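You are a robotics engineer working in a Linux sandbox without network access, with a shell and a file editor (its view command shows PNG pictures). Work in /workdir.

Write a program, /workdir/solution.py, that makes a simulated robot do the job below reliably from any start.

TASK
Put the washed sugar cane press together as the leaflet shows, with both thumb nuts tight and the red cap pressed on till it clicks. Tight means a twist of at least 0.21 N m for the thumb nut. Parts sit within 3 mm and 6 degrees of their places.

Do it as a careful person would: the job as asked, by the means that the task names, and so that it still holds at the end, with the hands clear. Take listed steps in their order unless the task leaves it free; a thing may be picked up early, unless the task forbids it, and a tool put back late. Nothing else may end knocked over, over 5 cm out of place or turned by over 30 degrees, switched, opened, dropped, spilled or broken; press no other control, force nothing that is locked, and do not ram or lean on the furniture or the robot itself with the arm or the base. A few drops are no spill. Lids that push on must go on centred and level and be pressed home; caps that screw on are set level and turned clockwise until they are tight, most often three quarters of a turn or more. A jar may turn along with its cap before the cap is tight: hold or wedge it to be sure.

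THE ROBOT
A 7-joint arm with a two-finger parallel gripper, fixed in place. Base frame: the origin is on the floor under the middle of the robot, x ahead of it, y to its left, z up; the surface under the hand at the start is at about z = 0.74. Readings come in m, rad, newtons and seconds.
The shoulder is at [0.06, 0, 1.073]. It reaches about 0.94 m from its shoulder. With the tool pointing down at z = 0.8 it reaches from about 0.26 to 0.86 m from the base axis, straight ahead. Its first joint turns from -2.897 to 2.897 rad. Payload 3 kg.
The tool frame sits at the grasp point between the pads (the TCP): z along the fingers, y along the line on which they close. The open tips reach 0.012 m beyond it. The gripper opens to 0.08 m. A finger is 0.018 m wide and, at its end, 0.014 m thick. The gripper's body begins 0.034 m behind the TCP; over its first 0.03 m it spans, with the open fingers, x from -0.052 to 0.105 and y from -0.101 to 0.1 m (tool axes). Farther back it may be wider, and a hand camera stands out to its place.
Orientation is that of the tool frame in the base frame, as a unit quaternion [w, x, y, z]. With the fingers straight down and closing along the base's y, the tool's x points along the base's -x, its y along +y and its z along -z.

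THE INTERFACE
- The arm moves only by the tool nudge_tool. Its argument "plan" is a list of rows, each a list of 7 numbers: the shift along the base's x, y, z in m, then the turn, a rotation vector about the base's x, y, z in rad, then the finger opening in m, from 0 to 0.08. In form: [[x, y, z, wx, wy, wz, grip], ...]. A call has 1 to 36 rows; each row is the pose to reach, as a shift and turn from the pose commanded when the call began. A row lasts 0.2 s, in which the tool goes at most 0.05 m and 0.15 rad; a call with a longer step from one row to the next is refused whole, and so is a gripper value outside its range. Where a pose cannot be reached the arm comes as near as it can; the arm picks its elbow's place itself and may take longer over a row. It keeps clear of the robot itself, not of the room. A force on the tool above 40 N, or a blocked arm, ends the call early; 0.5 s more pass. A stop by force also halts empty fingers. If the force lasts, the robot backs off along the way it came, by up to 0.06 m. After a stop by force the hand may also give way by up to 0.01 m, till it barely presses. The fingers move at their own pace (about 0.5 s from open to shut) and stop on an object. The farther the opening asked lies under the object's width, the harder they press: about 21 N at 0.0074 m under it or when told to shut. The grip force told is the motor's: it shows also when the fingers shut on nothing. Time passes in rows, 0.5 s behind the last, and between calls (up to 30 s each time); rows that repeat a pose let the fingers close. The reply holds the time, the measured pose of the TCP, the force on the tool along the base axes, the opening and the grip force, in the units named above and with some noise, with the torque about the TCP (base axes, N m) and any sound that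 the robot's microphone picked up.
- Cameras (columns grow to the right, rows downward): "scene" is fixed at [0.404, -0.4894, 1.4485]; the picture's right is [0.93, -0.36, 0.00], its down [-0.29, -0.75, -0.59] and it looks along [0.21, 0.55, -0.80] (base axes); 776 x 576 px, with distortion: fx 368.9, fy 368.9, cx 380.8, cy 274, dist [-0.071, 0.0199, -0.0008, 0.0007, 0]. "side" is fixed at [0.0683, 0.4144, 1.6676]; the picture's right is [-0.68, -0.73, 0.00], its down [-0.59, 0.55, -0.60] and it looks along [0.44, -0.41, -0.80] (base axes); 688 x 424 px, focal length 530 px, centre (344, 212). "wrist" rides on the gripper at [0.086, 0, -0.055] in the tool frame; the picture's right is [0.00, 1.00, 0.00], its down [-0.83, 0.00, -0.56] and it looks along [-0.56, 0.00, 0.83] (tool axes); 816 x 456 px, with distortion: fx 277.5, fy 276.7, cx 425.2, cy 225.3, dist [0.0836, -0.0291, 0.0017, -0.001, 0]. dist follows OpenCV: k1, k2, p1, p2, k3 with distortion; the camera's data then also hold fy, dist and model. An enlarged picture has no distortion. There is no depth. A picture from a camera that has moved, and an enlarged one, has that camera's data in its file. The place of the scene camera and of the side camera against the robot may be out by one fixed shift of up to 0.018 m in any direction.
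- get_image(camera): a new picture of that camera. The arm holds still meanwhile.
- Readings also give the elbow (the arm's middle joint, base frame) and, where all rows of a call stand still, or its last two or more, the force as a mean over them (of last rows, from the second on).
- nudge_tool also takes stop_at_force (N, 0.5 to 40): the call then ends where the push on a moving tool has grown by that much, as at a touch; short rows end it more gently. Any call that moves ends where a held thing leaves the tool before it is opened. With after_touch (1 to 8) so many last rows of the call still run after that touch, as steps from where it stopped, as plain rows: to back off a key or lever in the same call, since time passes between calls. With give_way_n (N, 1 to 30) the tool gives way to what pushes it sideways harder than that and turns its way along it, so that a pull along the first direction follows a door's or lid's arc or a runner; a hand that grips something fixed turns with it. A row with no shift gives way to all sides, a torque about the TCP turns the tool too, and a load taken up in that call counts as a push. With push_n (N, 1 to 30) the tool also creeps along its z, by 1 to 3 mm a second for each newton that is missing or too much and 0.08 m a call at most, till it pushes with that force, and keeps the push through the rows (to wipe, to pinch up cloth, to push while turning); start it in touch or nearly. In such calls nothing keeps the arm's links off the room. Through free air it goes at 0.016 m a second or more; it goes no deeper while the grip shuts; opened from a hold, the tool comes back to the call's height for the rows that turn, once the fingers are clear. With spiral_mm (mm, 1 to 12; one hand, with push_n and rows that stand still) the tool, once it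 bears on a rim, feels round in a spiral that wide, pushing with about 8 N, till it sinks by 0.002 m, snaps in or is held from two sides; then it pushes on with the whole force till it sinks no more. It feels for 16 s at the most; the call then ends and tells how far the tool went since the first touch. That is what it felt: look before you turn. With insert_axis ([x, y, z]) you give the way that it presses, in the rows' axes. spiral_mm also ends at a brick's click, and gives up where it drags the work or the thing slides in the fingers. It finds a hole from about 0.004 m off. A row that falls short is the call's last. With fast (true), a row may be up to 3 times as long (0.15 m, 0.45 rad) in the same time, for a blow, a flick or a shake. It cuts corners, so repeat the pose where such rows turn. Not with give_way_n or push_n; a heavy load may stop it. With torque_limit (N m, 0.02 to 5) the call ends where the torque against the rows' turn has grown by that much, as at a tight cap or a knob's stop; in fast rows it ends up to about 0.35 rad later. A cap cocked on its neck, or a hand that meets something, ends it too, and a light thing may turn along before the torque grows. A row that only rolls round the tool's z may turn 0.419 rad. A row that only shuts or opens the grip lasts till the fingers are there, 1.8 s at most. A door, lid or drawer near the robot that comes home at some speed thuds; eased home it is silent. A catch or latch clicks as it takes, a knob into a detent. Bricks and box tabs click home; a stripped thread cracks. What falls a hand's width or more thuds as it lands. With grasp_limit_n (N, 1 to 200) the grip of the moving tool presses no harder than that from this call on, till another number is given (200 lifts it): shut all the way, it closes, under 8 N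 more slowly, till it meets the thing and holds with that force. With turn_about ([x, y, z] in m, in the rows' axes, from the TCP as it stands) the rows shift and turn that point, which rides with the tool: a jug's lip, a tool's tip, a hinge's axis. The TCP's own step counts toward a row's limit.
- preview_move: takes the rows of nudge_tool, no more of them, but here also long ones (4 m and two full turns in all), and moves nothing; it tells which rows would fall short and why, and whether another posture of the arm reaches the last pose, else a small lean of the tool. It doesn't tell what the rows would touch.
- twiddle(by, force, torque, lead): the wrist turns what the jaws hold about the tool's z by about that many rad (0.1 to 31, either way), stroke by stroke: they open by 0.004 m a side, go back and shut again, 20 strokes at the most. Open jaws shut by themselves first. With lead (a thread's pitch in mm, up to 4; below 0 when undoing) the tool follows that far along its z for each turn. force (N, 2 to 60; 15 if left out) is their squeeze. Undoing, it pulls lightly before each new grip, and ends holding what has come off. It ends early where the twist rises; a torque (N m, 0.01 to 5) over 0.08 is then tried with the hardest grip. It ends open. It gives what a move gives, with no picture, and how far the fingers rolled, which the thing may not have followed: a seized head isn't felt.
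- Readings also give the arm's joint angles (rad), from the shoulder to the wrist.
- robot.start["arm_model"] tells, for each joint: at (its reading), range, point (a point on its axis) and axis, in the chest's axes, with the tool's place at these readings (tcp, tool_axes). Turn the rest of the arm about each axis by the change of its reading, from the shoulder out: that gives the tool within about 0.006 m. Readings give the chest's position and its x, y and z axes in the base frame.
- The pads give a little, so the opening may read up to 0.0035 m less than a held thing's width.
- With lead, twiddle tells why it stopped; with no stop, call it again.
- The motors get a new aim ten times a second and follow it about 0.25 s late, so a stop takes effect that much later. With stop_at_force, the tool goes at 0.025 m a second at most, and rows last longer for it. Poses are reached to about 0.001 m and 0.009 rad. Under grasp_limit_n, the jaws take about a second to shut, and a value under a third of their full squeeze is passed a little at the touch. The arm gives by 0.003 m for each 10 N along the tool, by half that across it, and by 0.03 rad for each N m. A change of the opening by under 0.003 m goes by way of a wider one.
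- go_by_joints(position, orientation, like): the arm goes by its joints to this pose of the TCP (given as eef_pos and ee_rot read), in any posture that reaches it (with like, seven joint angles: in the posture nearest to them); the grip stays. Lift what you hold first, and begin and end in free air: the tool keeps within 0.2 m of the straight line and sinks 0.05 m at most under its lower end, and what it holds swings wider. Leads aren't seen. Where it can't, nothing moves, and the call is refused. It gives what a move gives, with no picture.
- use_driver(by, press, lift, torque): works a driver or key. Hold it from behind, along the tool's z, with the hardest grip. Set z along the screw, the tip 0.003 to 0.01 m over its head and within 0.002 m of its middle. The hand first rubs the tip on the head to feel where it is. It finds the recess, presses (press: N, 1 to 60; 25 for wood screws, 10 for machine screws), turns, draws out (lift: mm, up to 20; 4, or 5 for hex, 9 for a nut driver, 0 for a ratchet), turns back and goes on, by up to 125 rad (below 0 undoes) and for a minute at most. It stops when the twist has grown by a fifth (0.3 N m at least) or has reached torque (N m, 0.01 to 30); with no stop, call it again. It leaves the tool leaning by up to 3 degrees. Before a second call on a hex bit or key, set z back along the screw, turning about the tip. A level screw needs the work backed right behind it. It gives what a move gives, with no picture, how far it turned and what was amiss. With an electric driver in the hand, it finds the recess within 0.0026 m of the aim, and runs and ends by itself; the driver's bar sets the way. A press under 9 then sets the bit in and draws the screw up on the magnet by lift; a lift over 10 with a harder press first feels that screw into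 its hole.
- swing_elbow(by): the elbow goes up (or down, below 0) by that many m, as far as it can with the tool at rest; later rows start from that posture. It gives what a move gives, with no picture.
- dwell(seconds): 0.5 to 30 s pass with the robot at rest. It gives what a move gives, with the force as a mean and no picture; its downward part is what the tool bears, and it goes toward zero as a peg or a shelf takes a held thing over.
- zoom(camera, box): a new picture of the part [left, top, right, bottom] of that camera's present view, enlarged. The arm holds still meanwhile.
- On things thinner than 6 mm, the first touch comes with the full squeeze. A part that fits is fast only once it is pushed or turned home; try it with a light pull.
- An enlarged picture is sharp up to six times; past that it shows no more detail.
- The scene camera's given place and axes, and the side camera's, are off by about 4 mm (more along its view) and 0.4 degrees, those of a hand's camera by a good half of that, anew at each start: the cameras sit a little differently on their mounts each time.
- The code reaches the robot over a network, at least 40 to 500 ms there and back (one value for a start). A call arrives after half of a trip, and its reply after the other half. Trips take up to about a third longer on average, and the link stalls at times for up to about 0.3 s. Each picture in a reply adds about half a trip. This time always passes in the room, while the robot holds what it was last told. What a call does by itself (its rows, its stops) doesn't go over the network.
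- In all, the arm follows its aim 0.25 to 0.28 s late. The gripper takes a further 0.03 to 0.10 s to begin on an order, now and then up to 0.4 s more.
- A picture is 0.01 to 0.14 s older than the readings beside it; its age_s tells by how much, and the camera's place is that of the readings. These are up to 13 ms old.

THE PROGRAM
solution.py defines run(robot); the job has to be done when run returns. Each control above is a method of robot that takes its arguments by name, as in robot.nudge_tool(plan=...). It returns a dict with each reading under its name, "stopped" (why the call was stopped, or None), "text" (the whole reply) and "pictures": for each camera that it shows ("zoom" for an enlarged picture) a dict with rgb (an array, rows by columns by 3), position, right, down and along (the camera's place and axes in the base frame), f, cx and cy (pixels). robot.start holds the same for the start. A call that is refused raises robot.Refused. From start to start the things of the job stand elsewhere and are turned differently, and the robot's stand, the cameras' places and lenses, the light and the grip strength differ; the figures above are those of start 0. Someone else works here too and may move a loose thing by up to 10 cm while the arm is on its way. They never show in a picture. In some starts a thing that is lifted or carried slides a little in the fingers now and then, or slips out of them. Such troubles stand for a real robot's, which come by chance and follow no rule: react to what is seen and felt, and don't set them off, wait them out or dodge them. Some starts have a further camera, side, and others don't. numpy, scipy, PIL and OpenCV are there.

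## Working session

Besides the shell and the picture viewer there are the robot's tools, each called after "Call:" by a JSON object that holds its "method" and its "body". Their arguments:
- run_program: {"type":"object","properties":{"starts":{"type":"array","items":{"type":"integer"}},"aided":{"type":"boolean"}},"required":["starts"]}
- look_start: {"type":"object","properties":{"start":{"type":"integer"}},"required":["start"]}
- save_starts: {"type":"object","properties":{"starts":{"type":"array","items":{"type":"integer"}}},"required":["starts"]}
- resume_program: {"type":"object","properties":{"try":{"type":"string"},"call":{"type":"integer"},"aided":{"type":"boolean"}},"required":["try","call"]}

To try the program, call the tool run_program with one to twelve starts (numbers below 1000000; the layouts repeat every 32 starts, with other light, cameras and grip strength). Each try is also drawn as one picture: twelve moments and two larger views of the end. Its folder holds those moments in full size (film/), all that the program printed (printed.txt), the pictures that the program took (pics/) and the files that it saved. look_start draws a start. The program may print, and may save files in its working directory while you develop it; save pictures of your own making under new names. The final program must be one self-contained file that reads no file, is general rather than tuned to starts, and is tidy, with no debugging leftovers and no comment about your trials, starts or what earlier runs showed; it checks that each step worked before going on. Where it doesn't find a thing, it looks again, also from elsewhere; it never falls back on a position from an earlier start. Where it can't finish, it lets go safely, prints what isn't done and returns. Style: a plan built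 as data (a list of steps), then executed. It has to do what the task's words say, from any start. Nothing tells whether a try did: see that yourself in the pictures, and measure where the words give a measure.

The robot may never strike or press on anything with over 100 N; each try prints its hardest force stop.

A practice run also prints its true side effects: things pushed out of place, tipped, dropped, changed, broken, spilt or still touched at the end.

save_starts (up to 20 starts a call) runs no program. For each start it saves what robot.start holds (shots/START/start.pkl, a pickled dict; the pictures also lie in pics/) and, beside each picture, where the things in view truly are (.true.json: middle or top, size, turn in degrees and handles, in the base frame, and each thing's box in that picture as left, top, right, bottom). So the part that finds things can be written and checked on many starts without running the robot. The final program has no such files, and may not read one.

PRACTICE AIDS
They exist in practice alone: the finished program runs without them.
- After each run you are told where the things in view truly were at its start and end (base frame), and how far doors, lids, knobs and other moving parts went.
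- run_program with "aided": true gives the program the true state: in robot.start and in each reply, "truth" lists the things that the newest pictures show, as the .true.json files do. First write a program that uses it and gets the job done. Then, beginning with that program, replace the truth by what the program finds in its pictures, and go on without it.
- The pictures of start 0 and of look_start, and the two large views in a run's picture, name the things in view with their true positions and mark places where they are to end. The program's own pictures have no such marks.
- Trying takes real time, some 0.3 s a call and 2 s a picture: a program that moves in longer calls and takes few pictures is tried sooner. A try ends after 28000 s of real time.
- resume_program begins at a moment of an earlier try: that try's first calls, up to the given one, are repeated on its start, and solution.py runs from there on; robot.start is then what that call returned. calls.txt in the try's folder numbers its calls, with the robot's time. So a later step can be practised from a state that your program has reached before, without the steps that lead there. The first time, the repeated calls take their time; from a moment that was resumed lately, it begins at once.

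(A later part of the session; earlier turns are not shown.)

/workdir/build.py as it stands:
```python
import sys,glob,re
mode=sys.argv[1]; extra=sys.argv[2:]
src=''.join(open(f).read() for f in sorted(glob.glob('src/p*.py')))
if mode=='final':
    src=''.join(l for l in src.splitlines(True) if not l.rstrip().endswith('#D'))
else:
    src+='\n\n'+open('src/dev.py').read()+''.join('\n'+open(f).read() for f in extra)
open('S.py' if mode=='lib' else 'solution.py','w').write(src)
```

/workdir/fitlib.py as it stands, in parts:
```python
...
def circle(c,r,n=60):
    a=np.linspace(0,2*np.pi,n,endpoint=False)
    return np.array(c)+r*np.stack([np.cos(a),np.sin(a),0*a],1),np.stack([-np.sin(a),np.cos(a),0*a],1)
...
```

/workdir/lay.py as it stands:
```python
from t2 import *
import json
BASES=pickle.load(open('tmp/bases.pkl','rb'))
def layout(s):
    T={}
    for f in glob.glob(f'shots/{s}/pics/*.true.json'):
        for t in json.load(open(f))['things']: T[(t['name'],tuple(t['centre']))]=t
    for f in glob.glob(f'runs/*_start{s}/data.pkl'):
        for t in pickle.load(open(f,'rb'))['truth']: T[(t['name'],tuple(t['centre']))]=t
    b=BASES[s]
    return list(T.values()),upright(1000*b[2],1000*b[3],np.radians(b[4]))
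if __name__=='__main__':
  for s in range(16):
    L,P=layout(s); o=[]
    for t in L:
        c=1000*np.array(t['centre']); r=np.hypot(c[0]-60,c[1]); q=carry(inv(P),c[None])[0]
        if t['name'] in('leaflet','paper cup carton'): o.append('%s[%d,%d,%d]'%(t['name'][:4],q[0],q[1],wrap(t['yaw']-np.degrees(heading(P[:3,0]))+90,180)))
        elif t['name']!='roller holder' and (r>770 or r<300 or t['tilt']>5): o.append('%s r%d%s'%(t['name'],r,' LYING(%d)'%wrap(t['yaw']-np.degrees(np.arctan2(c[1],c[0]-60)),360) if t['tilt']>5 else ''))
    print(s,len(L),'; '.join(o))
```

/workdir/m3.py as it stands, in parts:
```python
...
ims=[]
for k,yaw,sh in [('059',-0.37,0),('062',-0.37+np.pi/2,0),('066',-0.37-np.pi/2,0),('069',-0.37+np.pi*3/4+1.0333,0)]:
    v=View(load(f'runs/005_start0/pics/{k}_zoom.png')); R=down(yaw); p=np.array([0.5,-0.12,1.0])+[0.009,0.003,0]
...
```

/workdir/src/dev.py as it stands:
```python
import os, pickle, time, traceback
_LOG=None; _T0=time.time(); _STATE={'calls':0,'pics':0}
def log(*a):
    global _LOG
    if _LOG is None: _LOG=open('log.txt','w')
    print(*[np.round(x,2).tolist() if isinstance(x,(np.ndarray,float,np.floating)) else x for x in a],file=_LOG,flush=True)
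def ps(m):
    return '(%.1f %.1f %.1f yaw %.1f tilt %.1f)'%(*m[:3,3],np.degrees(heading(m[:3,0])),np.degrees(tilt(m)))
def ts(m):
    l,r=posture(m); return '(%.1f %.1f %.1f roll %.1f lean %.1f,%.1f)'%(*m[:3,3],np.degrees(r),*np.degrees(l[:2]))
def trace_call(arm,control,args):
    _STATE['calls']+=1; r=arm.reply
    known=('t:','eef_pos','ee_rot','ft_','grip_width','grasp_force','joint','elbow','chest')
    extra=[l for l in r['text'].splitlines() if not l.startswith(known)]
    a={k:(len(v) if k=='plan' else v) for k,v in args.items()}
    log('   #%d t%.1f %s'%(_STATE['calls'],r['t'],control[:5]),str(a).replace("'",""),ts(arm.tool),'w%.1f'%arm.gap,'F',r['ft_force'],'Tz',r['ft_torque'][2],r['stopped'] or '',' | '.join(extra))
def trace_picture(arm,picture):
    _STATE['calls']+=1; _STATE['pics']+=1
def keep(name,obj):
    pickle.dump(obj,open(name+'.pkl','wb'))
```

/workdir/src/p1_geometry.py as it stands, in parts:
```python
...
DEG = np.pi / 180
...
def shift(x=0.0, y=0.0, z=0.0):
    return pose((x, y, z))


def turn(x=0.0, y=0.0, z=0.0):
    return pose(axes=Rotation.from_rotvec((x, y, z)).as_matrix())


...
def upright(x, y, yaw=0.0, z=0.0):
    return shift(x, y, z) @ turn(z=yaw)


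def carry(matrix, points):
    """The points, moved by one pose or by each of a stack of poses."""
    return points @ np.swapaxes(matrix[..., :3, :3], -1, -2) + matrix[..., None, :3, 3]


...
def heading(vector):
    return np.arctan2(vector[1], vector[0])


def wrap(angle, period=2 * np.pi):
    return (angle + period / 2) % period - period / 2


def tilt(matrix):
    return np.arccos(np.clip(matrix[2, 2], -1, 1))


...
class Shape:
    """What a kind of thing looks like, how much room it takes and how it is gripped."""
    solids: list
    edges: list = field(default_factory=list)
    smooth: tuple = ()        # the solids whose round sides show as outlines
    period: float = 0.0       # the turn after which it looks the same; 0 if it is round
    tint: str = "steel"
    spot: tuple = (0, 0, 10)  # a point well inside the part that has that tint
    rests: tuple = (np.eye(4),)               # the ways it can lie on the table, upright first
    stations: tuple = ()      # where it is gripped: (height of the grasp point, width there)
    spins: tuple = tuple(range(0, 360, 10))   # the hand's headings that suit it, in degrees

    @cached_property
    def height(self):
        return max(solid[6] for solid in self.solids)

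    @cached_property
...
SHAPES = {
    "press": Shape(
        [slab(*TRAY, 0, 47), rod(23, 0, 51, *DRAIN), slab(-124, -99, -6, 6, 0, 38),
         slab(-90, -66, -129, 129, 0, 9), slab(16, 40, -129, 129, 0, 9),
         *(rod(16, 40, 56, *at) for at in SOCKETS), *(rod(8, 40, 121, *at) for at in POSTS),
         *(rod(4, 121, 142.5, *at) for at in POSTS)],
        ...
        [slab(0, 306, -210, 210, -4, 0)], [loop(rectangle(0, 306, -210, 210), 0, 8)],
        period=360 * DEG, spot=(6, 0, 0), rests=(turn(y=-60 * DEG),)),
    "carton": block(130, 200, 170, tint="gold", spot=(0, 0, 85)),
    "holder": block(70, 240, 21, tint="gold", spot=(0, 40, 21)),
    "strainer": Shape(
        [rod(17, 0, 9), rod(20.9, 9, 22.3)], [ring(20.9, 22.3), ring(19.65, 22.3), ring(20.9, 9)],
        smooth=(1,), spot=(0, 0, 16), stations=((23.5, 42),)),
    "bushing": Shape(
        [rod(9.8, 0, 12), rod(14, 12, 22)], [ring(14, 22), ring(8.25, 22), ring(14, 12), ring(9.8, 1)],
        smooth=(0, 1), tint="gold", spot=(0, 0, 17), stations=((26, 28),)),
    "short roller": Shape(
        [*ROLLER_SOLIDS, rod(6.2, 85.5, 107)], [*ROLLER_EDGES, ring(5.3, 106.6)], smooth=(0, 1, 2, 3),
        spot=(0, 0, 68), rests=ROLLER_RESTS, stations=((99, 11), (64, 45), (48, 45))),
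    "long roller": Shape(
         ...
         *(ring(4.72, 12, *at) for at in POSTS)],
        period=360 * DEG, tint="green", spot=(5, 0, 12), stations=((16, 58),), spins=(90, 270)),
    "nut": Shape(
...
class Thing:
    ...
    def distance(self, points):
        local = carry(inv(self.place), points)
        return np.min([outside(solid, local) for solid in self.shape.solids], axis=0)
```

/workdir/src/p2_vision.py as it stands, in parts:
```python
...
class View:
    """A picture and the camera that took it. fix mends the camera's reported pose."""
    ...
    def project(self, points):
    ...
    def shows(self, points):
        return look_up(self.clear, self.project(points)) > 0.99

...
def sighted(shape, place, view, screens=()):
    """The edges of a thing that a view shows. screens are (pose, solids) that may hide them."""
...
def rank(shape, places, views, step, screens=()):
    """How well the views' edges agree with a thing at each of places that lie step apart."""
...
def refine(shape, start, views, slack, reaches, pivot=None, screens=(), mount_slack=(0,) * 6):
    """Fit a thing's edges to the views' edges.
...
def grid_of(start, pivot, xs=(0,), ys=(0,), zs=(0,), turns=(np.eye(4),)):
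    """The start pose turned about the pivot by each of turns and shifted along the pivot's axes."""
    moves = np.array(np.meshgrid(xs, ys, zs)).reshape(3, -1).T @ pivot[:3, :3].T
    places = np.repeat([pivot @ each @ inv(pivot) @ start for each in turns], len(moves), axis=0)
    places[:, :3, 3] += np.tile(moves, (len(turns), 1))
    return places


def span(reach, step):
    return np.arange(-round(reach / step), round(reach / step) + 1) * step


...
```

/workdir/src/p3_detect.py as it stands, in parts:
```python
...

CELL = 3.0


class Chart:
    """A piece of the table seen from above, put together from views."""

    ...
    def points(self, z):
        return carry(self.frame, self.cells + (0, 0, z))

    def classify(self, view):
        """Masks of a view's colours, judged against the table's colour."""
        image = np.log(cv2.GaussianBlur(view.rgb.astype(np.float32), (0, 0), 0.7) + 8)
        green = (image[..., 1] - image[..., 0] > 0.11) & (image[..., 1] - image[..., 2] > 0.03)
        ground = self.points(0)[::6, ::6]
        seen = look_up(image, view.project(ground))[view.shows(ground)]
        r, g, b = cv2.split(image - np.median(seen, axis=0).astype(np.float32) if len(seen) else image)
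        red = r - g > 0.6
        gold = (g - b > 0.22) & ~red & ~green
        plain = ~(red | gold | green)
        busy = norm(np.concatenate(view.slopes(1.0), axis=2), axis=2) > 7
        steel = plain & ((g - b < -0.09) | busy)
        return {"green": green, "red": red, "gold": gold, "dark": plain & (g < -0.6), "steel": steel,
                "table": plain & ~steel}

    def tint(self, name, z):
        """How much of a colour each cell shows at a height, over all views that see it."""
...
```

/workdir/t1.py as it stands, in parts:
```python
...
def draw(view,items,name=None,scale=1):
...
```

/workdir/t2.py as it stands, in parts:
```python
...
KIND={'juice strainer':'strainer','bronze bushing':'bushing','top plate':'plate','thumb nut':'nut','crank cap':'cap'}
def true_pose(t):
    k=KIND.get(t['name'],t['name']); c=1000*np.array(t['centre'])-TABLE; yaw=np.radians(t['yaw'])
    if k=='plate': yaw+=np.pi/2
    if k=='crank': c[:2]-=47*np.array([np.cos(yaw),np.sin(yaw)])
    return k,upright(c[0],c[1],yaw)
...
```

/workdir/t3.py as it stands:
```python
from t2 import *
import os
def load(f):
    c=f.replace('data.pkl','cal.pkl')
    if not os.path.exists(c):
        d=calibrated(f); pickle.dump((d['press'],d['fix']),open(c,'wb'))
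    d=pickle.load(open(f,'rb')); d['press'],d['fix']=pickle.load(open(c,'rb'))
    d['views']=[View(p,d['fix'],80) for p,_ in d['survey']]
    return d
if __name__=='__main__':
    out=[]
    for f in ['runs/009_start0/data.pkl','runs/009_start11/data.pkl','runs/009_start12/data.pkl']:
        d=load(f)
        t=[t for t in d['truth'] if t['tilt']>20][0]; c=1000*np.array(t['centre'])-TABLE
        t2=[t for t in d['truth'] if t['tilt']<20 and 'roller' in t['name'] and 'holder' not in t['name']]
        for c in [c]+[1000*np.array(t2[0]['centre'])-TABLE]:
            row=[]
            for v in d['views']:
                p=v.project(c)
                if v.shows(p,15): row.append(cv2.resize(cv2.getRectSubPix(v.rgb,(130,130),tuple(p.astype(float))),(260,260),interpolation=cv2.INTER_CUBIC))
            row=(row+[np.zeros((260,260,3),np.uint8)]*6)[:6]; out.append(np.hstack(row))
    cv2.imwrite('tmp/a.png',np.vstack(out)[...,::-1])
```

View /workdir/tmp/a.png

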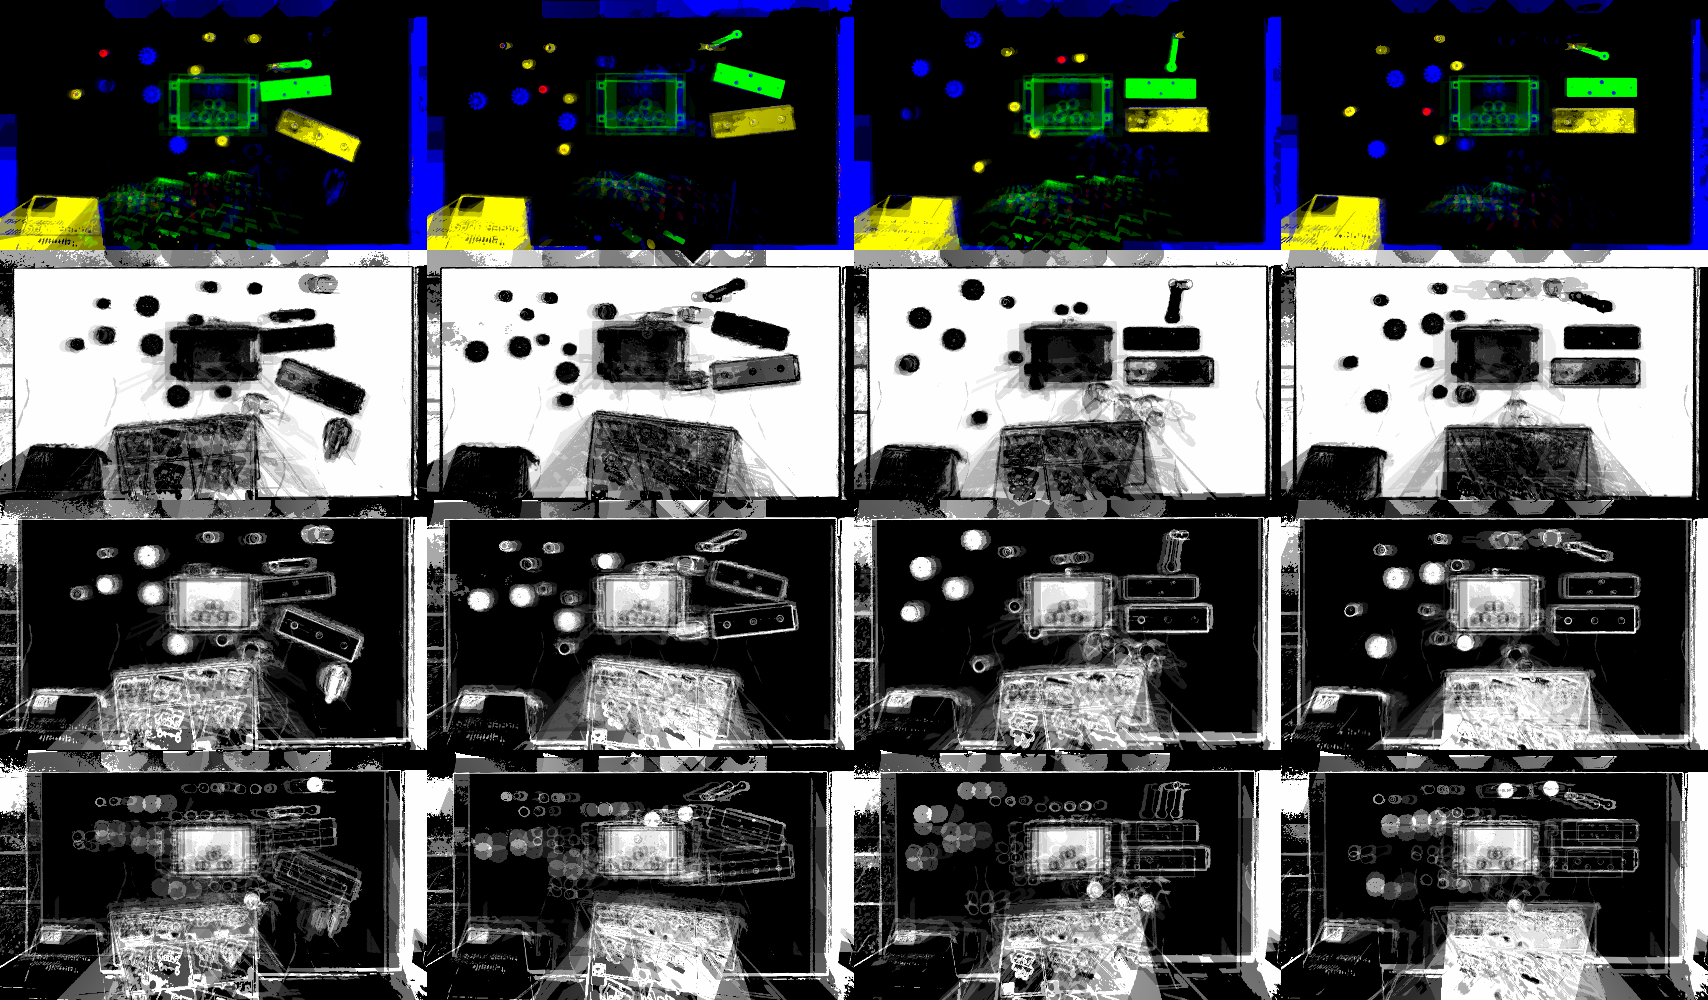

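```bash
cd /workdir && python3 - <<'E'
import re
s=open('src/p1_geometry.py').read()
s=s.replace("    spot: tuple = (0, 0, 10)  # a point well inside the part that has that tint\n","    level: float = 10.0       # the height at which it shows that tint best\n")
s=s.replace("spot=(6, 0, 0)","level=0").replace("spot=(0, 0, 85)","level=0").replace("spot=(0, 40, 21)","level=18").replace("spot=(0, 0, 16)","level=18").replace("spot=(0, 0, 17)","level=17").replace("spot=(0, 0, 68)","level=70").replace(" spot=(5, 0, 12),","")
open('src/p1_geometry.py','w').write(s)
E
cat >> src/p3_detect.py <<'E'

    def matches(self, evidence, marks, yaws, taken, count):
        """The poses at which the marks, turned by one of yaws, cover most and their surroundings least."""
        half = int(norm(marks[:, :2], axis=1).max() / CELL) + 5
        fits = []
        for yaw in yaws:
            inner = np.zeros((2 * half + 1,) * 2, np.float32)
            inner[tuple(np.round(carry(turn(z=yaw), marks)[:, 1::-1] / CELL + half).astype(int).T)] = 1
            inner = cv2.morphologyEx(inner, cv2.MORPH_CLOSE, np.ones((3, 3) if half < 40 else (7, 7)))
            outer = cv2.dilate(inner, np.ones((3, 3)), iterations=3) - inner
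            fits.append(cv2.filter2D(evidence, -1, inner / inner.sum() - 0.8 * outer / outer.sum(),
                                     borderType=cv2.BORDER_CONSTANT))
        best, which = np.max(fits, axis=0) * ~taken, np.argmax(fits, axis=0)
        found = []
        while len(found) < count and best.max() > 0.15:
            cell = np.unravel_index(best.argmax(), best.shape)
            found.append((best[cell], self.frame @ upright(*self.cells[cell][:2], yaws[which[cell]])))
            best[norm(self.cells - self.cells[cell], axis=2) < 22] = 0
        return found

    def candidates(self, kind, known, count):
        """Things of a kind, each with a mark for how well it agrees with the views."""
        shape, found = SHAPES[kind], []
        for rest in shape.rests:
            cloud, level = carry(rest, shape.cloud), carry(rest, np.array([[0, 0, shape.level]]))[0, 2]
            size = norm(cloud[:, :2], axis=1).max()
            step, notch = max(2.0, size / 40), max(5 / size, 3 * DEG)
            period = shape.period if tilt(rest) < 0.1 or tilt(rest) > 3 else 2 * np.pi
            yaws = np.arange(0, period, notch) if period > 1 else [0.0]
            turns = [turn(z=yaw + flip) for yaw in span(notch if period > 1 else period / 2, notch / 2)
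                     for flip in ((0, np.pi) if period > 4 else (0,))]
            taken = np.any([(thing.distance(self.points(level)) < 8) | (thing.distance(self.points(3)) < 6)
                            for thing in known], axis=0)
            for colour, start in self.matches(self.tint(shape.tint, level), cloud, yaws, taken, count):
                places = grid_of(start @ rest, start, span(3 * step, step), span(3 * step, step), turns=turns)
                place = places[rank(shape, places, self.views, step).argmax()]
                place = refine(shape, place, self.views, (3, 3, 0, 0, 0, 0.05 * (period > 0)),
                               (3, 2.5, 2, 2), place @ inv(rest))[0]
                mark = rank(shape, place[None], self.views, 1.0)[0]
                found.append((mark + 0.3 * colour, Thing(kind, place)))
        return found

    def search(self, wanted, known):
        """Finds up to so many things of each kind, clear of those that are known."""
        found = []
        for rivals in SEARCH_ORDER:
            count = sum(wanted.get(kind, 0) for kind in rivals)
            offers = [offer for kind in rivals if wanted.get(kind)
                      for offer in self.candidates(kind, known + found, count + 2)]
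            for mark, thing in sorted(offers, key=lambda offer: -offer[0]):
                free = all(other.distance(thing.cloud).min() > -6 for other in known + found)
                trace_offer(mark, thing, free)  #D
                if mark > 0.35 and free and sum(each.kind == thing.kind for each in found) < wanted[thing.kind]:
                    found.append(thing)
        return found
E
python3 - <<'E'
s=open('/workdir/src/p3_detect.py').read()
s=s.replace("CELL = 3.0\n",'''CELL = 3.0
BENCH = (-276, 400, -585, 585)    # the part of the table that is searched, in the press's frame
SEARCH_ORDER = (("leaflet",), ("carton",), ("holder",), ("plate",), ("crank",), ("gear",), ("cap",),
                ("bushing", "nut"), ("short roller", "long roller", "strainer"))
''')
open('/workdir/src/p3_detect.py','w').write(s)
open('/workdir/src/dev.py','a').write('''OFFERS=[]
def trace_offer(mark,thing,free):
    OFFERS.append((mark,thing,free))
''')
E
python3 build.py lib && cat > t8.py <<'E'
from t3 import *
import sys,S
from lay import layout
ALL={'leaflet':1,'carton':1,'holder':1,'plate':1,'crank':1,'gear':3,'cap':1,'bushing':3,'nut':2,'short roller':2,'long roller':1,'strainer':1}
KIND.update({'roller holder':'holder','paper cup carton':'carton'})
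def true_things(L):
    out=[]
    for t in L:
        k,T=true_pose(t)
        if k=='leaflet': T=T@turn(z=np.pi/2)@shift(-96.5)@SHAPES[k].rests[0]
        elif k in('holder','carton'): T=T@turn(z=np.pi/2)
        elif t['tilt']>20: T=T@shift(-SHAPES[k].height/2,0,22.3)@turn(y=np.pi/2)
        out.append(Thing(k,T))
    return out
def mid(t): c=t.cloud; return (c.max(0)+c.min(0))/2
if __name__=='__main__':
  for s in map(int,sys.argv[1:]):
    d=load(glob.glob(f'runs/*_start{s}/data.pkl')[0]); t=time.time(); OFFERS.clear()
    F=Chart(d['press'],BENCH,d['views']).search(ALL,[Thing('press',d['press'],True)]); t=time.time()-t
    pickle.dump([(f.kind,f.place) for f in F],open(f'tmp/found{s}.pkl','wb'))
    o=[];good=[]
    for T in true_things(d['truth']):
        c=[(norm((mid(f)-mid(T))[:2]),f) for f in F if f.kind==T.kind]
        if not c: o.append('MISSING '+T.kind); continue
        e,f=min(c,key=lambda x:x[0]); m=[x[0] for x in OFFERS if x[1] is f][0]; good.append(f)
        rival=max([x[0] for x in OFFERS if x[1].kind!=f.kind and norm((mid(f)-mid(x[1]))[:2])<20],default=0)
        dy=np.degrees(wrap(heading(f.place[:3,1])-heading(T.place[:3,1]),f.shape.period or 1e-9))
        if e>2.5 or m<0.6 or m-rival<0.08 or abs(dy)>4: o.append('%s e%.1f y%.0f m%.2f/%.2f'%(T.kind,e,dy,m,rival))
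    junk=max([(round(float(m),2),x.kind) for m,x,fr in OFFERS if fr and x not in good],default=0)
    print(s,'t%.0f'%t,'; '.join(o),'| junk',junk)
E
python3 t8.py 0 1 2 3 5 7 9 10 11 12 14 15
```

```text
0 t13 bushing e2.7 y-0 m0.91/0.69; short roller e1.2 y0 m0.85/0.79; short roller e266.5 y-0 m0.61/0.61; long roller e394.6 y0 m0.79/0.85; gear e1.7 y0 m0.57/0.00; gear e3.3 y-0 m0.51/0.00; gear e2.1 y-0 m0.53/0.00; leaflet e91.9 y-178 m0.45/0.00; carton e3.1 y0 m0.84/0.00 | junk (0.83, 'carton')
1 t10 short roller e0.9 y-0 m0.87/0.81; short roller e0.4 y0 m0.85/0.86; long roller e321.1 y-0 m0.86/0.85; gear e0.5 y0 m0.58/0.00; leaflet e32.1 y178 m0.68/0.21 | junk (0.85, 'carton')
2 t12 short roller e0.5 y-0 m0.79/0.72; short roller e127.9 y0 m0.79/0.72; long roller e0.4 y0 m0.82/0.80; leaflet e93.8 y171 m0.67/0.33 | junk (0.8, 'short roller')
3 t12 short roller e388.7 y-0 m0.91/0.92; long roller e1.2 y-0 m0.92/0.91; gear e2.5 y-0 m0.59/0.00; gear e2.1 y0 m0.46/0.00; nut e161.1 y0 m0.75/0.52; leaflet e27.9 y-1 m0.42/0.00 | junk (0.88, 'carton')
5 t12 short roller e1.4 y0 m0.84/0.76; long roller e0.8 y-0 m0.83/0.80; gear e1.0 y0 m0.51/0.00; gear e2.3 y-0 m0.51/0.00; leaflet e18.3 y177 m0.68/0.00; carton e2.9 y0 m0.92/0.00 | junk (0.89, 'carton')
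7 t12 strainer e4.3 y-0 m0.93/0.30; bushing e2.8 y0 m0.89/0.74; short roller e78.0 y-0 m0.51/0.46; short roller e1.9 y0 m0.51/0.46; long roller e2.1 y0 m0.63/0.64; gear e2.3 y1 m0.57/0.00; gear e2.7 y-0 m0.56/0.00; gear e1.3 y0 m0.58/0.00; leaflet e32.7 y-6 m0.42/0.00; carton e3.3 y0 m0.89/0.00 | junk (0.88, 'carton')
9 t12 strainer e2.8 y0 m0.86/0.32; short roller e1.9 y0 m0.91/0.84; short roller e2.8 y0 m0.69/0.61; long roller e376.0 y-0 m0.84/0.91; gear e1.3 y0 m0.54/0.00; gear e1.7 y0 m0.45/0.00; leaflet e28.2 y2 m0.44/0.00 | junk (0.96, 'carton')
10 t12 bushing e135.0 y0 m0.89/0.65; short roller e0.6 y0 m0.78/0.71; short roller e197.7 y0 m0.78/0.71; long roller e100.4 y-0 m0.71/0.78; gear e1.3 y-0 m0.52/0.00; leaflet e56.6 y-177 m0.70/0.00 | junk (1.04, 'carton')
11 t13 strainer e2.8 y0 m1.00/0.32; short roller e1.3 y0 m0.80/0.73; short roller e192.2 y0 m0.80/0.73; long roller e371.0 y-0 m0.73/0.80; plate e2.7 y-0 m1.02/0.00; gear e1.9 y1 m0.59/0.00; gear e2.6 y-0 m0.63/0.00; gear e2.8 y0 m0.61/0.00; cap e2.5 y-0 m1.03/0.00; leaflet e41.2 y-177 m0.70/0.00; carton e3.6 y-0 m1.05/0.00 | junk (0.72, 'nut')
12 t12 short roller e0.5 y-0 m0.72/0.65; short roller e0.9 y0 m0.78/0.71; long roller e346.4 y-0 m0.71/0.78; leaflet e90.3 y165 m0.65/0.00 | junk (0.86, 'carton')
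14 t12 short roller e347.1 y-0 m0.87/0.91; short roller e1.4 y-0 m0.95/0.89; long roller e1.4 y0 m0.91/0.87; gear e1.2 y0 m0.51/0.00; nut e2.9 y-0 m0.91/0.00; leaflet e31.7 y172 m0.69/0.00; carton e2.5 y0 m1.05/0.00 | junk (0.89, 'long roller')
15 t12 short roller e1.8 y0 m0.88/0.81; short roller e203.3 y-0 m0.75/0.76; long roller e287.8 y-0 m0.81/0.88; nut e238.3 y-0 m0.73/0.97; leaflet e33.3 y-176 m0.68/0.00 | junk (0.84, 'carton')
```

```bash
cd /workdir && python3 - <<'E'
s=open('src/p3_detect.py').read()
a=s.index('    def candidates(')
s=s[:a]+'''    def offers(self, kinds, known, count):
        """For each likely spot, a (mark, thing) of each of these kinds that look alike."""
        shape, offers = SHAPES[kinds[0]], []
        for rest in shape.rests:
            cloud, level = carry(rest, shape.cloud), carry(rest, np.array([[0, 0, shape.level]]))[0, 2]
            size = norm(cloud[:, :2], axis=1).max()
            step, notch = max(2.0, size / 40), max(5 / size, 3 * DEG)
            period = shape.period if abs(rest[2, 2]) > 0.99 else 2 * np.pi
            yaws = span(min(period / 2, shape.swing), notch) if period > 1 else [0.0]
            turns = [turn(z=yaw + flip) for yaw in span(notch if period > 1 else period / 2, notch / 2)
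                     for flip in ((0, np.pi) if np.ptp(yaws) > 4 else (0,))]
            taken = np.any([(thing.distance(self.points(level)) < 8) | (thing.distance(self.points(3)) < 6)
                            for thing in known], axis=0)
            for colour, start in self.matches(self.tint(shape.tint, level), cloud, yaws, taken, count):
                places = grid_of(start @ rest, start, span(4 * step, step), span(4 * step, step), turns=turns)
                offers.append([])
                for kind in kinds:
                    place = places[rank(SHAPES[kind], places, self.views, step).argmax()]
                    place = refine(SHAPES[kind], place, self.views, (3, 3, 0, 0, 0, 0.05 * (period > 0)),
                                   (3, 2.5, 2, 2), place @ inv(rest))[0]
                    mark = rank(SHAPES[kind], place[None], self.views, 1.0)[0] + 0.3 * colour
                    offers[-1].append((mark, Thing(kind, place)))
        return offers

    def search(self, wanted, known):
        """Finds up to so many things of each kind, clear of those that are known."""
        found = []
        for family in FAMILIES:
            kinds = [kind for kind in family if wanted.get(kind)]
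            count, chosen = sum(wanted[kind] for kind in kinds), []
            offers = self.offers(kinds, known + found, count + 3) if kinds else []
            for offer in sorted(offers, key=lambda offer: -max(mark for mark, _ in offer)):
                mark, thing = max(offer, key=lambda each: each[0])
                others = known + found + [each[0][1] for each in chosen]
                free = all(other.distance(thing.cloud).min() > -7 for other in others)
                trace_offer(offer, free)  #D
                if free and mark > 0.33 and len(chosen) < count:
                    chosen.append(offer)
            chosen.sort(key=lambda offer: offer[-1][0] - offer[0][0])
            found += [offer[0 if rank_ < wanted[kinds[0]] else -1][1] for rank_, offer in enumerate(chosen)]
        return found
'''
s=s.replace('''SEARCH_ORDER = (("leaflet",), ("carton",), ("holder",), ("plate",), ("crank",), ("gear",), ("cap",),
                ("bushing", "nut"), ("short roller", "long roller", "strainer"))''','''FAMILIES = (("leaflet",), ("carton",), ("holder",), ("plate",), ("crank",), ("gear",), ("cap",),
            ("bushing", "nut"), ("strainer",), ("short roller", "long roller"))''')
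s=s.replace("gold = (g - b > 0.22) & ~red & ~green","gold = (g - b > 0.2) & ~green")
open('src/p3_detect.py','w').write(s)
s=open('src/p1_geometry.py').read()
s=s.replace('    tint: str = "steel"','    swing: float = np.pi      # how far it may be turned against the press\n    tint: str = "steel"')
s=s.replace("level=0, rests=(turn(y=-60 * DEG),)","swing=36 * DEG, level=0, rests=(turn(y=-60 * DEG),)")
open('src/p1_geometry.py','w').write(s)
s=open('src/dev.py').read()
s=s.replace('''def trace_offer(mark,thing,free):
    OFFERS.append((mark,thing,free))''','''def trace_offer(offer,free):
    OFFERS.append((offer,free))''')
open('src/dev.py','w').write(s)
s=open('t8.py').read()
a=s.index("        e,f=min(")
s=s[:a]+'''        e,f=min(c,key=lambda x:x[0]); of=[o_ for o_,_ in OFFERS if any(x is f for _,x in o_)][0]; good.append(of); m=[x[0] for x in of if x[1] is f][0]
        dy=np.degrees(wrap(heading(f.place[:3,1])-heading(T.place[:3,1]),f.shape.period or (2*np.pi if tilt(T.place)>1 else 1e-9)))
        if e>3.5 or (m<0.6 and f.kind!='gear') or abs(dy)>4: o.append('%s e%.1f y%.0f m%s'%(T.kind,e,dy,[round(float(x[0]),2) for x in of]))
    junk=sorted([(round(float(max(x[0] for x in of)),2),of[0][1].kind) for of,fr in OFFERS if fr and not any(of is g for g in good) and of[0][1].kind not in('carton','leaflet')])[-2:]
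    print(s,'t%.0f'%t,'; '.join(o),'| junk',junk)
'''
open('t8.py','w').write(s)
E
python3 build.py lib; (python3 t8.py 0 1 2 3 5 7 > tmp/o1 &  python3 t8.py 9 10 11 12 14 15 >tmp/o2; wait; cat tmp/o1 tmp/o2)
```

```text
0 t12 short roller e266.5 y-70 m[0.61, 0.61]; MISSING long roller; leaflet e35.9 y-9 m[0.35] | junk [(0.64, 'plate'), (0.68, 'plate')]
1 t9 leaflet e42.7 y-5 m[0.46] | junk [(0.59, 'strainer'), (0.76, 'cap')]
2 t12 leaflet e31.3 y-7 m[0.46] | junk [(0.46, 'crank'), (0.72, 'plate')]
3 t11 nut e161.1 y0 m[0.52, 0.73]; leaflet e22.8 y-4 m[0.43] | junk [(0.71, 'plate'), (0.72, 'plate')]
5 t12 leaflet e21.0 y-4 m[0.51] | junk [(0.72, 'plate'), (0.72, 'plate')]
7 t12 strainer e4.3 y-0 m[0.93]; short roller e78.0 y-0 m[0.51, 0.46]; short roller e1.9 y0 m[0.51, 0.46]; MISSING long roller; leaflet e25.5 y-6 m[0.45]; carton e6.3 y0 m[0.9] | junk [(0.71, 'plate'), (0.72, 'plate')]
9 t11 leaflet e19.7 y5 m[0.54] | junk [(0.68, 'plate'), (0.69, 'plate')]
10 t11 bushing e87.8 y0 m[0.58, 0.88]; short roller e197.7 y-8 m[0.78, 0.71]; MISSING long roller; nut e163.4 y-0 m[0.61, 0.92] | junk [(0.72, 'plate'), (0.72, 'plate')]
11 t11 short roller e192.2 y-149 m[0.8, 0.73]; MISSING long roller; leaflet e22.4 y-0 m[0.47] | junk [(0.67, 'plate'), (0.69, 'short roller')]
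12 t11 MISSING long roller; leaflet e46.3 y-11 m[0.37] | junk [(0.63, 'plate'), (0.7, 'plate')]
14 t12 short roller e347.1 y-0 m[0.87, 0.91]; MISSING long roller; leaflet e19.1 y3 m[0.58] | junk [(0.69, 'plate'), (0.69, 'plate')]
15 t12 short roller e445.4 y-95 m[0.88, 0.81]; nut e393.3 y-0 m[0.72, 0.96]; leaflet e14.8 y4 m[0.65] | junk [(0.72, 'plate'), (0.73, 'plate')]
```

```bash
cd /workdir && cat > t9.py <<'E'
from t8 import *
for s,kinds in ((0,('short roller',)),(12,('long roller',)),(3,('nut',)),(15,('nut',)),(10,('bushing',)),(7,('short roller',)),(14,('short roller',))):
    d=load(glob.glob(f'runs/*_start{s}/data.pkl')[0]); C=Chart(d['press'],BENCH,d['views']); TT=true_things(d['truth'])
    F=[Thing(*x) for x in pickle.load(open(f'tmp/found{s}.pkl','rb'))]
    for T in TT:
        if T.kind in kinds+('leaflet',):
            q=carry(inv(d['press']),mid(T)[None])[0]; sh=T.shape; lev=22 if tilt(T.place)>1 else sh.level
            ev=C.tint(sh.tint,lev); cell=np.unravel_index(norm(C.cells[...,:2]-q[:2],axis=2).argmin(),ev.shape)
            g=grid_of(T.place,upright(*T.place[:2,3]),span(3,1),span(3,1))
            if min([norm((mid(f)-mid(T))[:2]) for f in F if f.kind==T.kind],default=99)>5:
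              print(s,T.kind,q.round(),'rank %.2f'%rank(sh,g,C.views,1).max(),'tint %.2f'%ev[cell[0]-3:cell[0]+4,cell[1]-3:cell[1]+4].mean(),'seen',sum(v.shows(mid(T)[None])[0] for v in C.views),[f.kind for f in F if f.distance(T.cloud).min()<5])
E
python3 t9.py
```

```text
0 short roller [217. 362.  21.] rank -0.02 tint 0.97 seen 5 []
0 leaflet [262. -79. 131.] rank 0.74 tint 0.73 seen 3 ['leaflet']
12 long roller [133. 444.  22.] rank -0.03 tint 0.37 seen 4 []
12 leaflet [249. -86. 131.] rank 0.71 tint 0.74 seen 3 ['leaflet']
3 nut [-189. -186.    5.] rank 0.80 tint 0.37 seen 3 []
3 leaflet [273. -43. 130.] rank 0.83 tint 0.80 seen 3 ['leaflet']
15 nut [-243. -140.    7.] rank 0.76 tint 0.33 seen 3 []
15 leaflet [280. -77. 132.] rank 0.79 tint 0.70 seen 3 ['leaflet']
10 bushing [-194. -409.   11.] rank 0.71 tint 0.21 seen 2 []
7 short roller [126. 238.  53.] rank 0.41 tint 0.82 seen 6 []
7 leaflet [270.  20. 131.] rank 0.71 tint 0.68 seen 3 ['leaflet']
14 short roller [136.  61.  53.] rank 0.45 tint 0.92 seen 6 []
14 leaflet [276.  67. 131.] rank 0.69 tint 0.89 seen 3 ['leaflet']
```

```bash
cd /workdir && cat > t9.py <<'E'
from t8 import *
ims=[]
for s in (0,12,11,10,15):
    d=load(glob.glob(f'runs/*_start{s}/data.pkl')[0])
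    for t,p in d['hover']:
        if t['tilt']>20:
            T=true_things([t])[0]; v=View(p,d['fix']); print(t)
            ims.append(cv2.resize(draw(v,[(T.shape,T.place,(0,0,255))]),(544,302)))
cv2.imwrite('tmp/a.png',np.vstack([np.hstack(ims[:3]),np.hstack(ims[3:5]+[ims[0]*0])]))
E
python3 t9.py
```

```text
{'name': 'short roller', 'centre': [0.832, 0.341, 0.762], 'size': [0.045, 0.045, 0.107], 'yaw': 70.0, 'tilt': 90, 'foot_top_z': [0.732, 0.792]}
{'name': 'long roller', 'centre': [0.26, 0.793, 0.762], 'size': [0.045, 0.045, 0.125], 'yaw': 147.0, 'tilt': 90, 'foot_top_z': [0.736, 0.788]}
{'name': 'short roller', 'centre': [0.316, 0.522, 0.764], 'size': [0.045, 0.045, 0.107], 'yaw': -166.0, 'tilt': 86, 'foot_top_z': [0.731, 0.798]}
{'name': 'short roller', 'centre': [0.424, 0.452, 0.762], 'size': [0.045, 0.045, 0.107], 'yaw': 53.0, 'tilt': 90, 'foot_top_z': [0.736, 0.788]}
{'name': 'short roller', 'centre': [0.824, 0.212, 0.762], 'size': [0.045, 0.045, 0.107], 'yaw': 95.0, 'tilt': 90, 'foot_top_z': [0.736, 0.788]}
```

View /workdir/tmp/a.png

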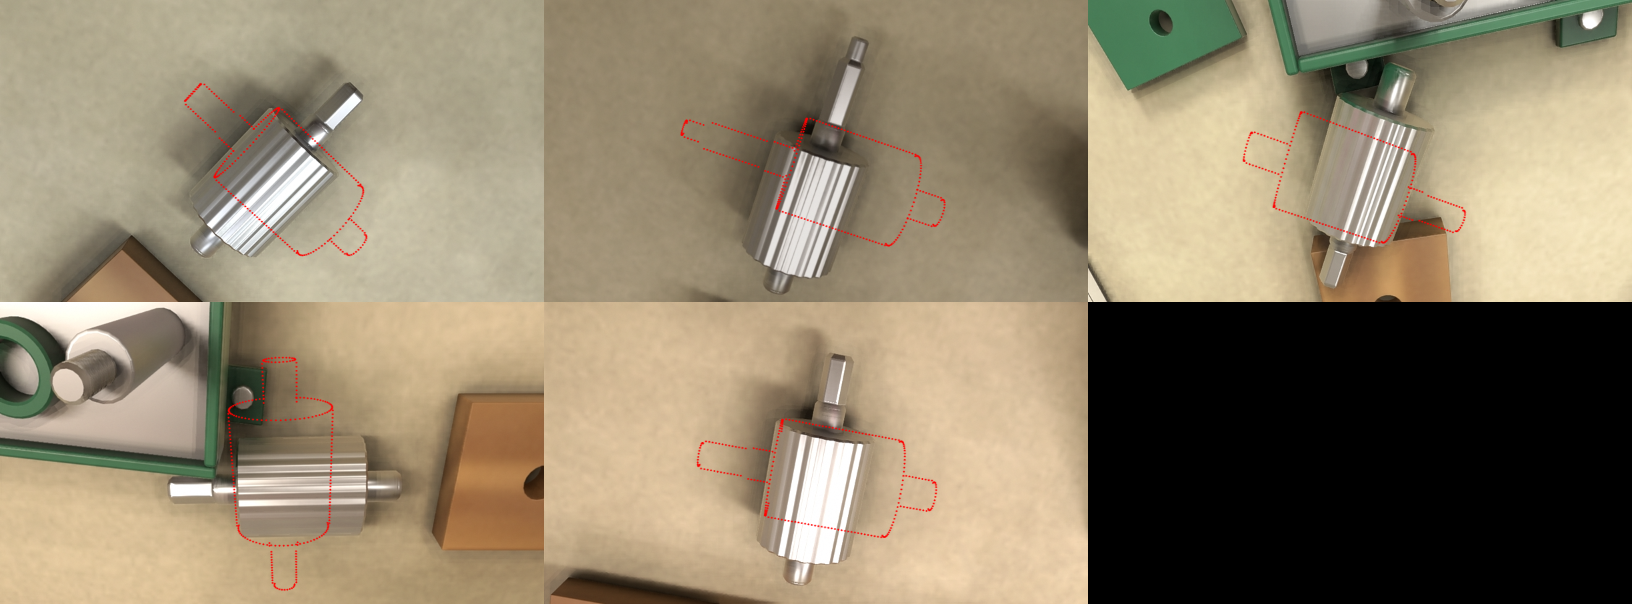

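```bash
cd /workdir && python3 - <<'E'
s=open('t8.py').read()
s=s.replace("elif t['tilt']>20: T=T@shift(","elif t['tilt']>20: T=T@turn(z=(1 if t['yaw']==53 else -1)*np.pi/2)@shift(")
open('t8.py','w').write(s)
s=open('src/p3_detect.py').read()
s=s.replace("span(notch if period > 1 else period / 2, notch / 2)","span(max(notch, size / 1200) if period > 1 else period / 2, notch / 2)")
s=s.replace("span(4 * step, step), span(4 * step, step)","span(5 * step, step), span(5 * step, step)")
s=s.replace("count + 3) if kinds","2 * count + 2) if kinds")
open('src/p3_detect.py','w').write(s)
E
python3 build.py lib; cat > t9.py <<'E'
from t8 import *
for s in (0,12,11,10,15):
    d=load(glob.glob(f'runs/*_start{s}/data.pkl')[0]); C=Chart(d['press'],BENCH,d['views']); TT=true_things(d['truth'])
    T=[t for t in TT if 'roller' in t.kind and tilt(t.place)>1][0]; sh=T.shape
    for fl in (0,np.pi):
        pv=upright(*mid(T)[:2]); g=grid_of(T.place,pv,span(3,1),span(3,1),turns=[turn(z=fl)])
        print(s,'rank %.2f'%rank(sh,g,C.views,1).max(),end=' ')
    known=[t for t in TT if 'roller' not in t.kind]+[Thing('press',d['press'])]
    of=C.offers(['short roller','long roller'],known,8)
    print([(round(float(o[0][0]),2),int(norm((mid(o[0][1])-mid(T))[:2]))) for o in of if tilt(o[0][1].place)>1])
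E
python3 t9.py
```

```text
0 rank 0.48 0 rank 0.15 [(0.29, 4), (0.28, 862), (0.23, 12), (0.17, 26), (0.32, 447), (0.33, 446), (0.2, 281), (0.21, 661)]
12 rank 0.54 12 rank 0.15 [(0.2, 460), (0.17, 466), (0.22, 541), (0.26, 423), (0.25, 949), (0.16, 875), (0.22, 429), (0.24, 444)]
11 rank 0.35 11 rank 0.15 [(0.22, 403), (0.3, 423), (0.3, 363), (0.27, 348), (0.26, 415), (0.26, 366), (0.31, 698), (0.21, 11)]
10 rank 0.14 10 rank 0.36 [(0.22, 426), (0.18, 326), (0.26, 313), (0.25, 435), (0.21, 325), (0.26, 663), (0.48, 2), (0.25, 311)]
15 rank 0.54 15 rank 0.29 [(0.3, 243), (0.36, 471), (0.24, 221), (0.19, 929), (0.3, 773), (0.21, 218), (0.23, 216), (0.24, 311)]
```

```bash
cd /workdir && cat > t9.py <<'E'
from t8 import *
rows=[]
for s in (0,12,11,10,15):
    d=load(glob.glob(f'runs/*_start{s}/data.pkl')[0]); C=Chart(d['press'],BENCH,d['views']); TT=true_things(d['truth'])
    T=[t for t in TT if 'roller' in t.kind and tilt(t.place)>1][0]; sh=T.shape; c=mid(T); row=[]
    vs=sorted([(norm(v.eye-c),i) for i,v in enumerate(C.views) if v.shows(c[None])[0]])[:3]
    for _,i in vs:
        v=C.views[i]; p=tuple(v.project(c).astype(float))
        im=cv2.resize(cv2.getRectSubPix(v.rgb[...,::-1].copy(),(100,100),p),(200,200),interpolation=cv2.INTER_CUBIC)
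        e=sighted(sh,T.place,v)
        for q in (v.project(carry(T.place,e[:,:3]))-p+50)*2: cv2.circle(im,tuple(q.astype(int)),0,(0,0,255),-1)
        row+=[im,np.dstack([cv2.resize(cv2.getRectSubPix(C.tints[i]['steel'].astype(np.uint8)*255,(100,100),p),(200,200))]*3)]
    ev=C.tint('steel',22); q=carry(inv(d['press']),c[None])[0]; cell=np.unravel_index(norm(C.cells[...,:2]-q[:2],axis=2).argmin(),ev.shape)
    row.append(np.dstack([cv2.resize(cv2.getRectSubPix((ev*255).astype(np.uint8),(50,50),(float(cell[1]),float(cell[0]))),(200,200))]*3))
    rows.append(np.hstack(row))
cv2.imwrite('tmp/a.png',np.vstack(rows))
E
python3 t9.py
```

```text
(no output)
```

View /workdir/tmp/a.png

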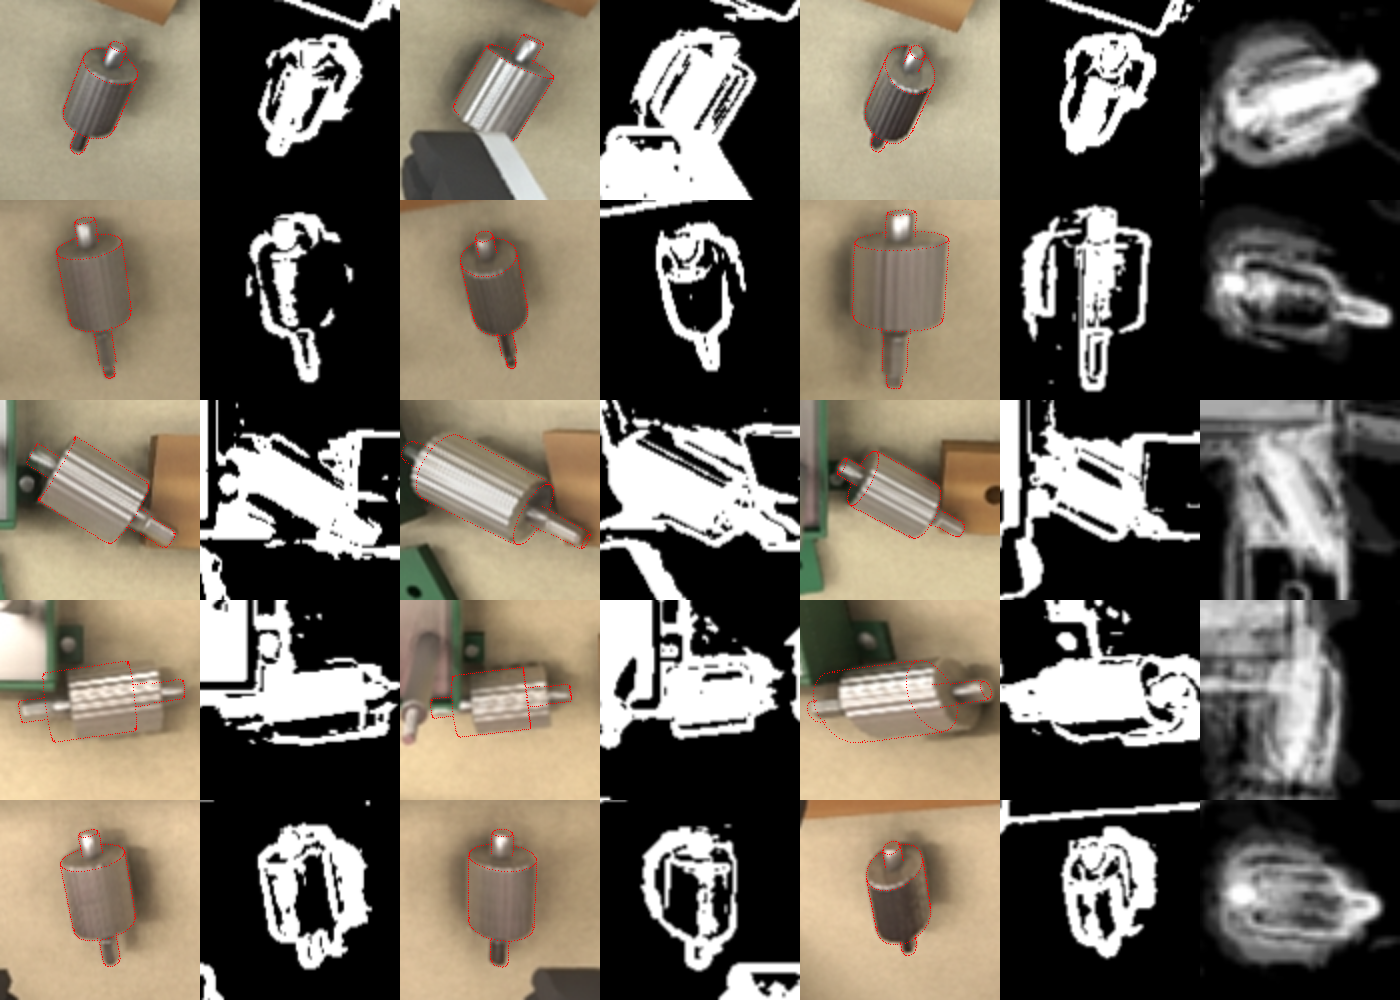

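```bash
cd /workdir && python3 - <<'E'
s=open('t8.py').read()
s=s.replace("(1 if t['yaw']==53 else -1)*np.pi/2","-np.pi/2")
open('t8.py','w').write(s)
s=open('src/p3_detect.py').read()
s=s.replace("ground = self.points(0)[::6, ::6]","ground = self.points(0)[::6, :2 * self.cells.shape[1] // 3:6]")
s=s.replace("steel = plain & ((g - b < -0.09) | busy)","steel = plain & ((2 * g - b - r < -0.065) | busy)")
s=s.replace("span(max(notch, size / 1200) if period > 1 else period / 2, notch / 2)","span(min(period / 2, 4 * notch), notch)")
open('src/p3_detect.py','w').write(s)
E
python3 build.py lib; (python3 t8.py 0 1 2 3 5 7 > tmp/o1 &  python3 t8.py 9 10 11 12 14 15 >tmp/o2; wait; cat tmp/o1 tmp/o2)
```

```text
0 t18 leaflet e27.3 y-9 m[0.41] | junk [(0.68, 'plate'), (0.78, 'holder')]
1 t13 leaflet e6.7 y0 m[0.85] | junk [(0.59, 'strainer'), (0.76, 'cap')]
2 t19 MISSING leaflet | junk [(0.72, 'plate'), (1.0, 'holder')]
3 t18  | junk [(0.72, 'plate'), (0.84, 'holder')]
5 t17 leaflet e15.7 y5 m[0.65] | junk [(0.72, 'plate'), (0.72, 'plate')]
7 t16 strainer e4.3 y-0 m[0.93]; short roller e78.0 y-0 m[0.52, 0.48]; short roller e1.9 y0 m[0.52, 0.48]; long roller e665.2 y0 m[0.36, 0.37]; leaflet e25.5 y-6 m[0.42] | junk [(0.71, 'plate'), (0.72, 'plate')]
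9 t18 leaflet e13.3 y4 m[0.62] | junk [(0.69, 'plate'), (0.9, 'holder')]
10 t18 bushing e87.8 y0 m[0.58, 0.88]; short roller e0.7 y-0 m[0.49, 0.47]; nut e163.4 y-0 m[0.61, 0.92] | junk [(0.72, 'plate'), (0.77, 'holder')]
11 t19 short roller e1.8 y1 m[0.49, 0.46]; leaflet e17.0 y5 m[0.56]; carton e3.6 y-0 m[1.06] | junk [(0.67, 'plate'), (0.82, 'holder')]
12 t19 long roller e10.4 y1 m[0.4, 0.38]; leaflet e46.5 y-11 m[0.35] | junk [(0.66, 'plate'), (0.7, 'plate')]
14 t16 short roller e368.3 y-0 m[0.95, 0.89]; MISSING leaflet | junk [(0.69, 'plate'), (0.83, 'holder')]
15 t16 short roller e1.1 y180 m[0.45, 0.4]; nut e393.3 y-0 m[0.71, 0.96]; MISSING leaflet | junk [(0.72, 'plate'), (0.73, 'plate')]
```

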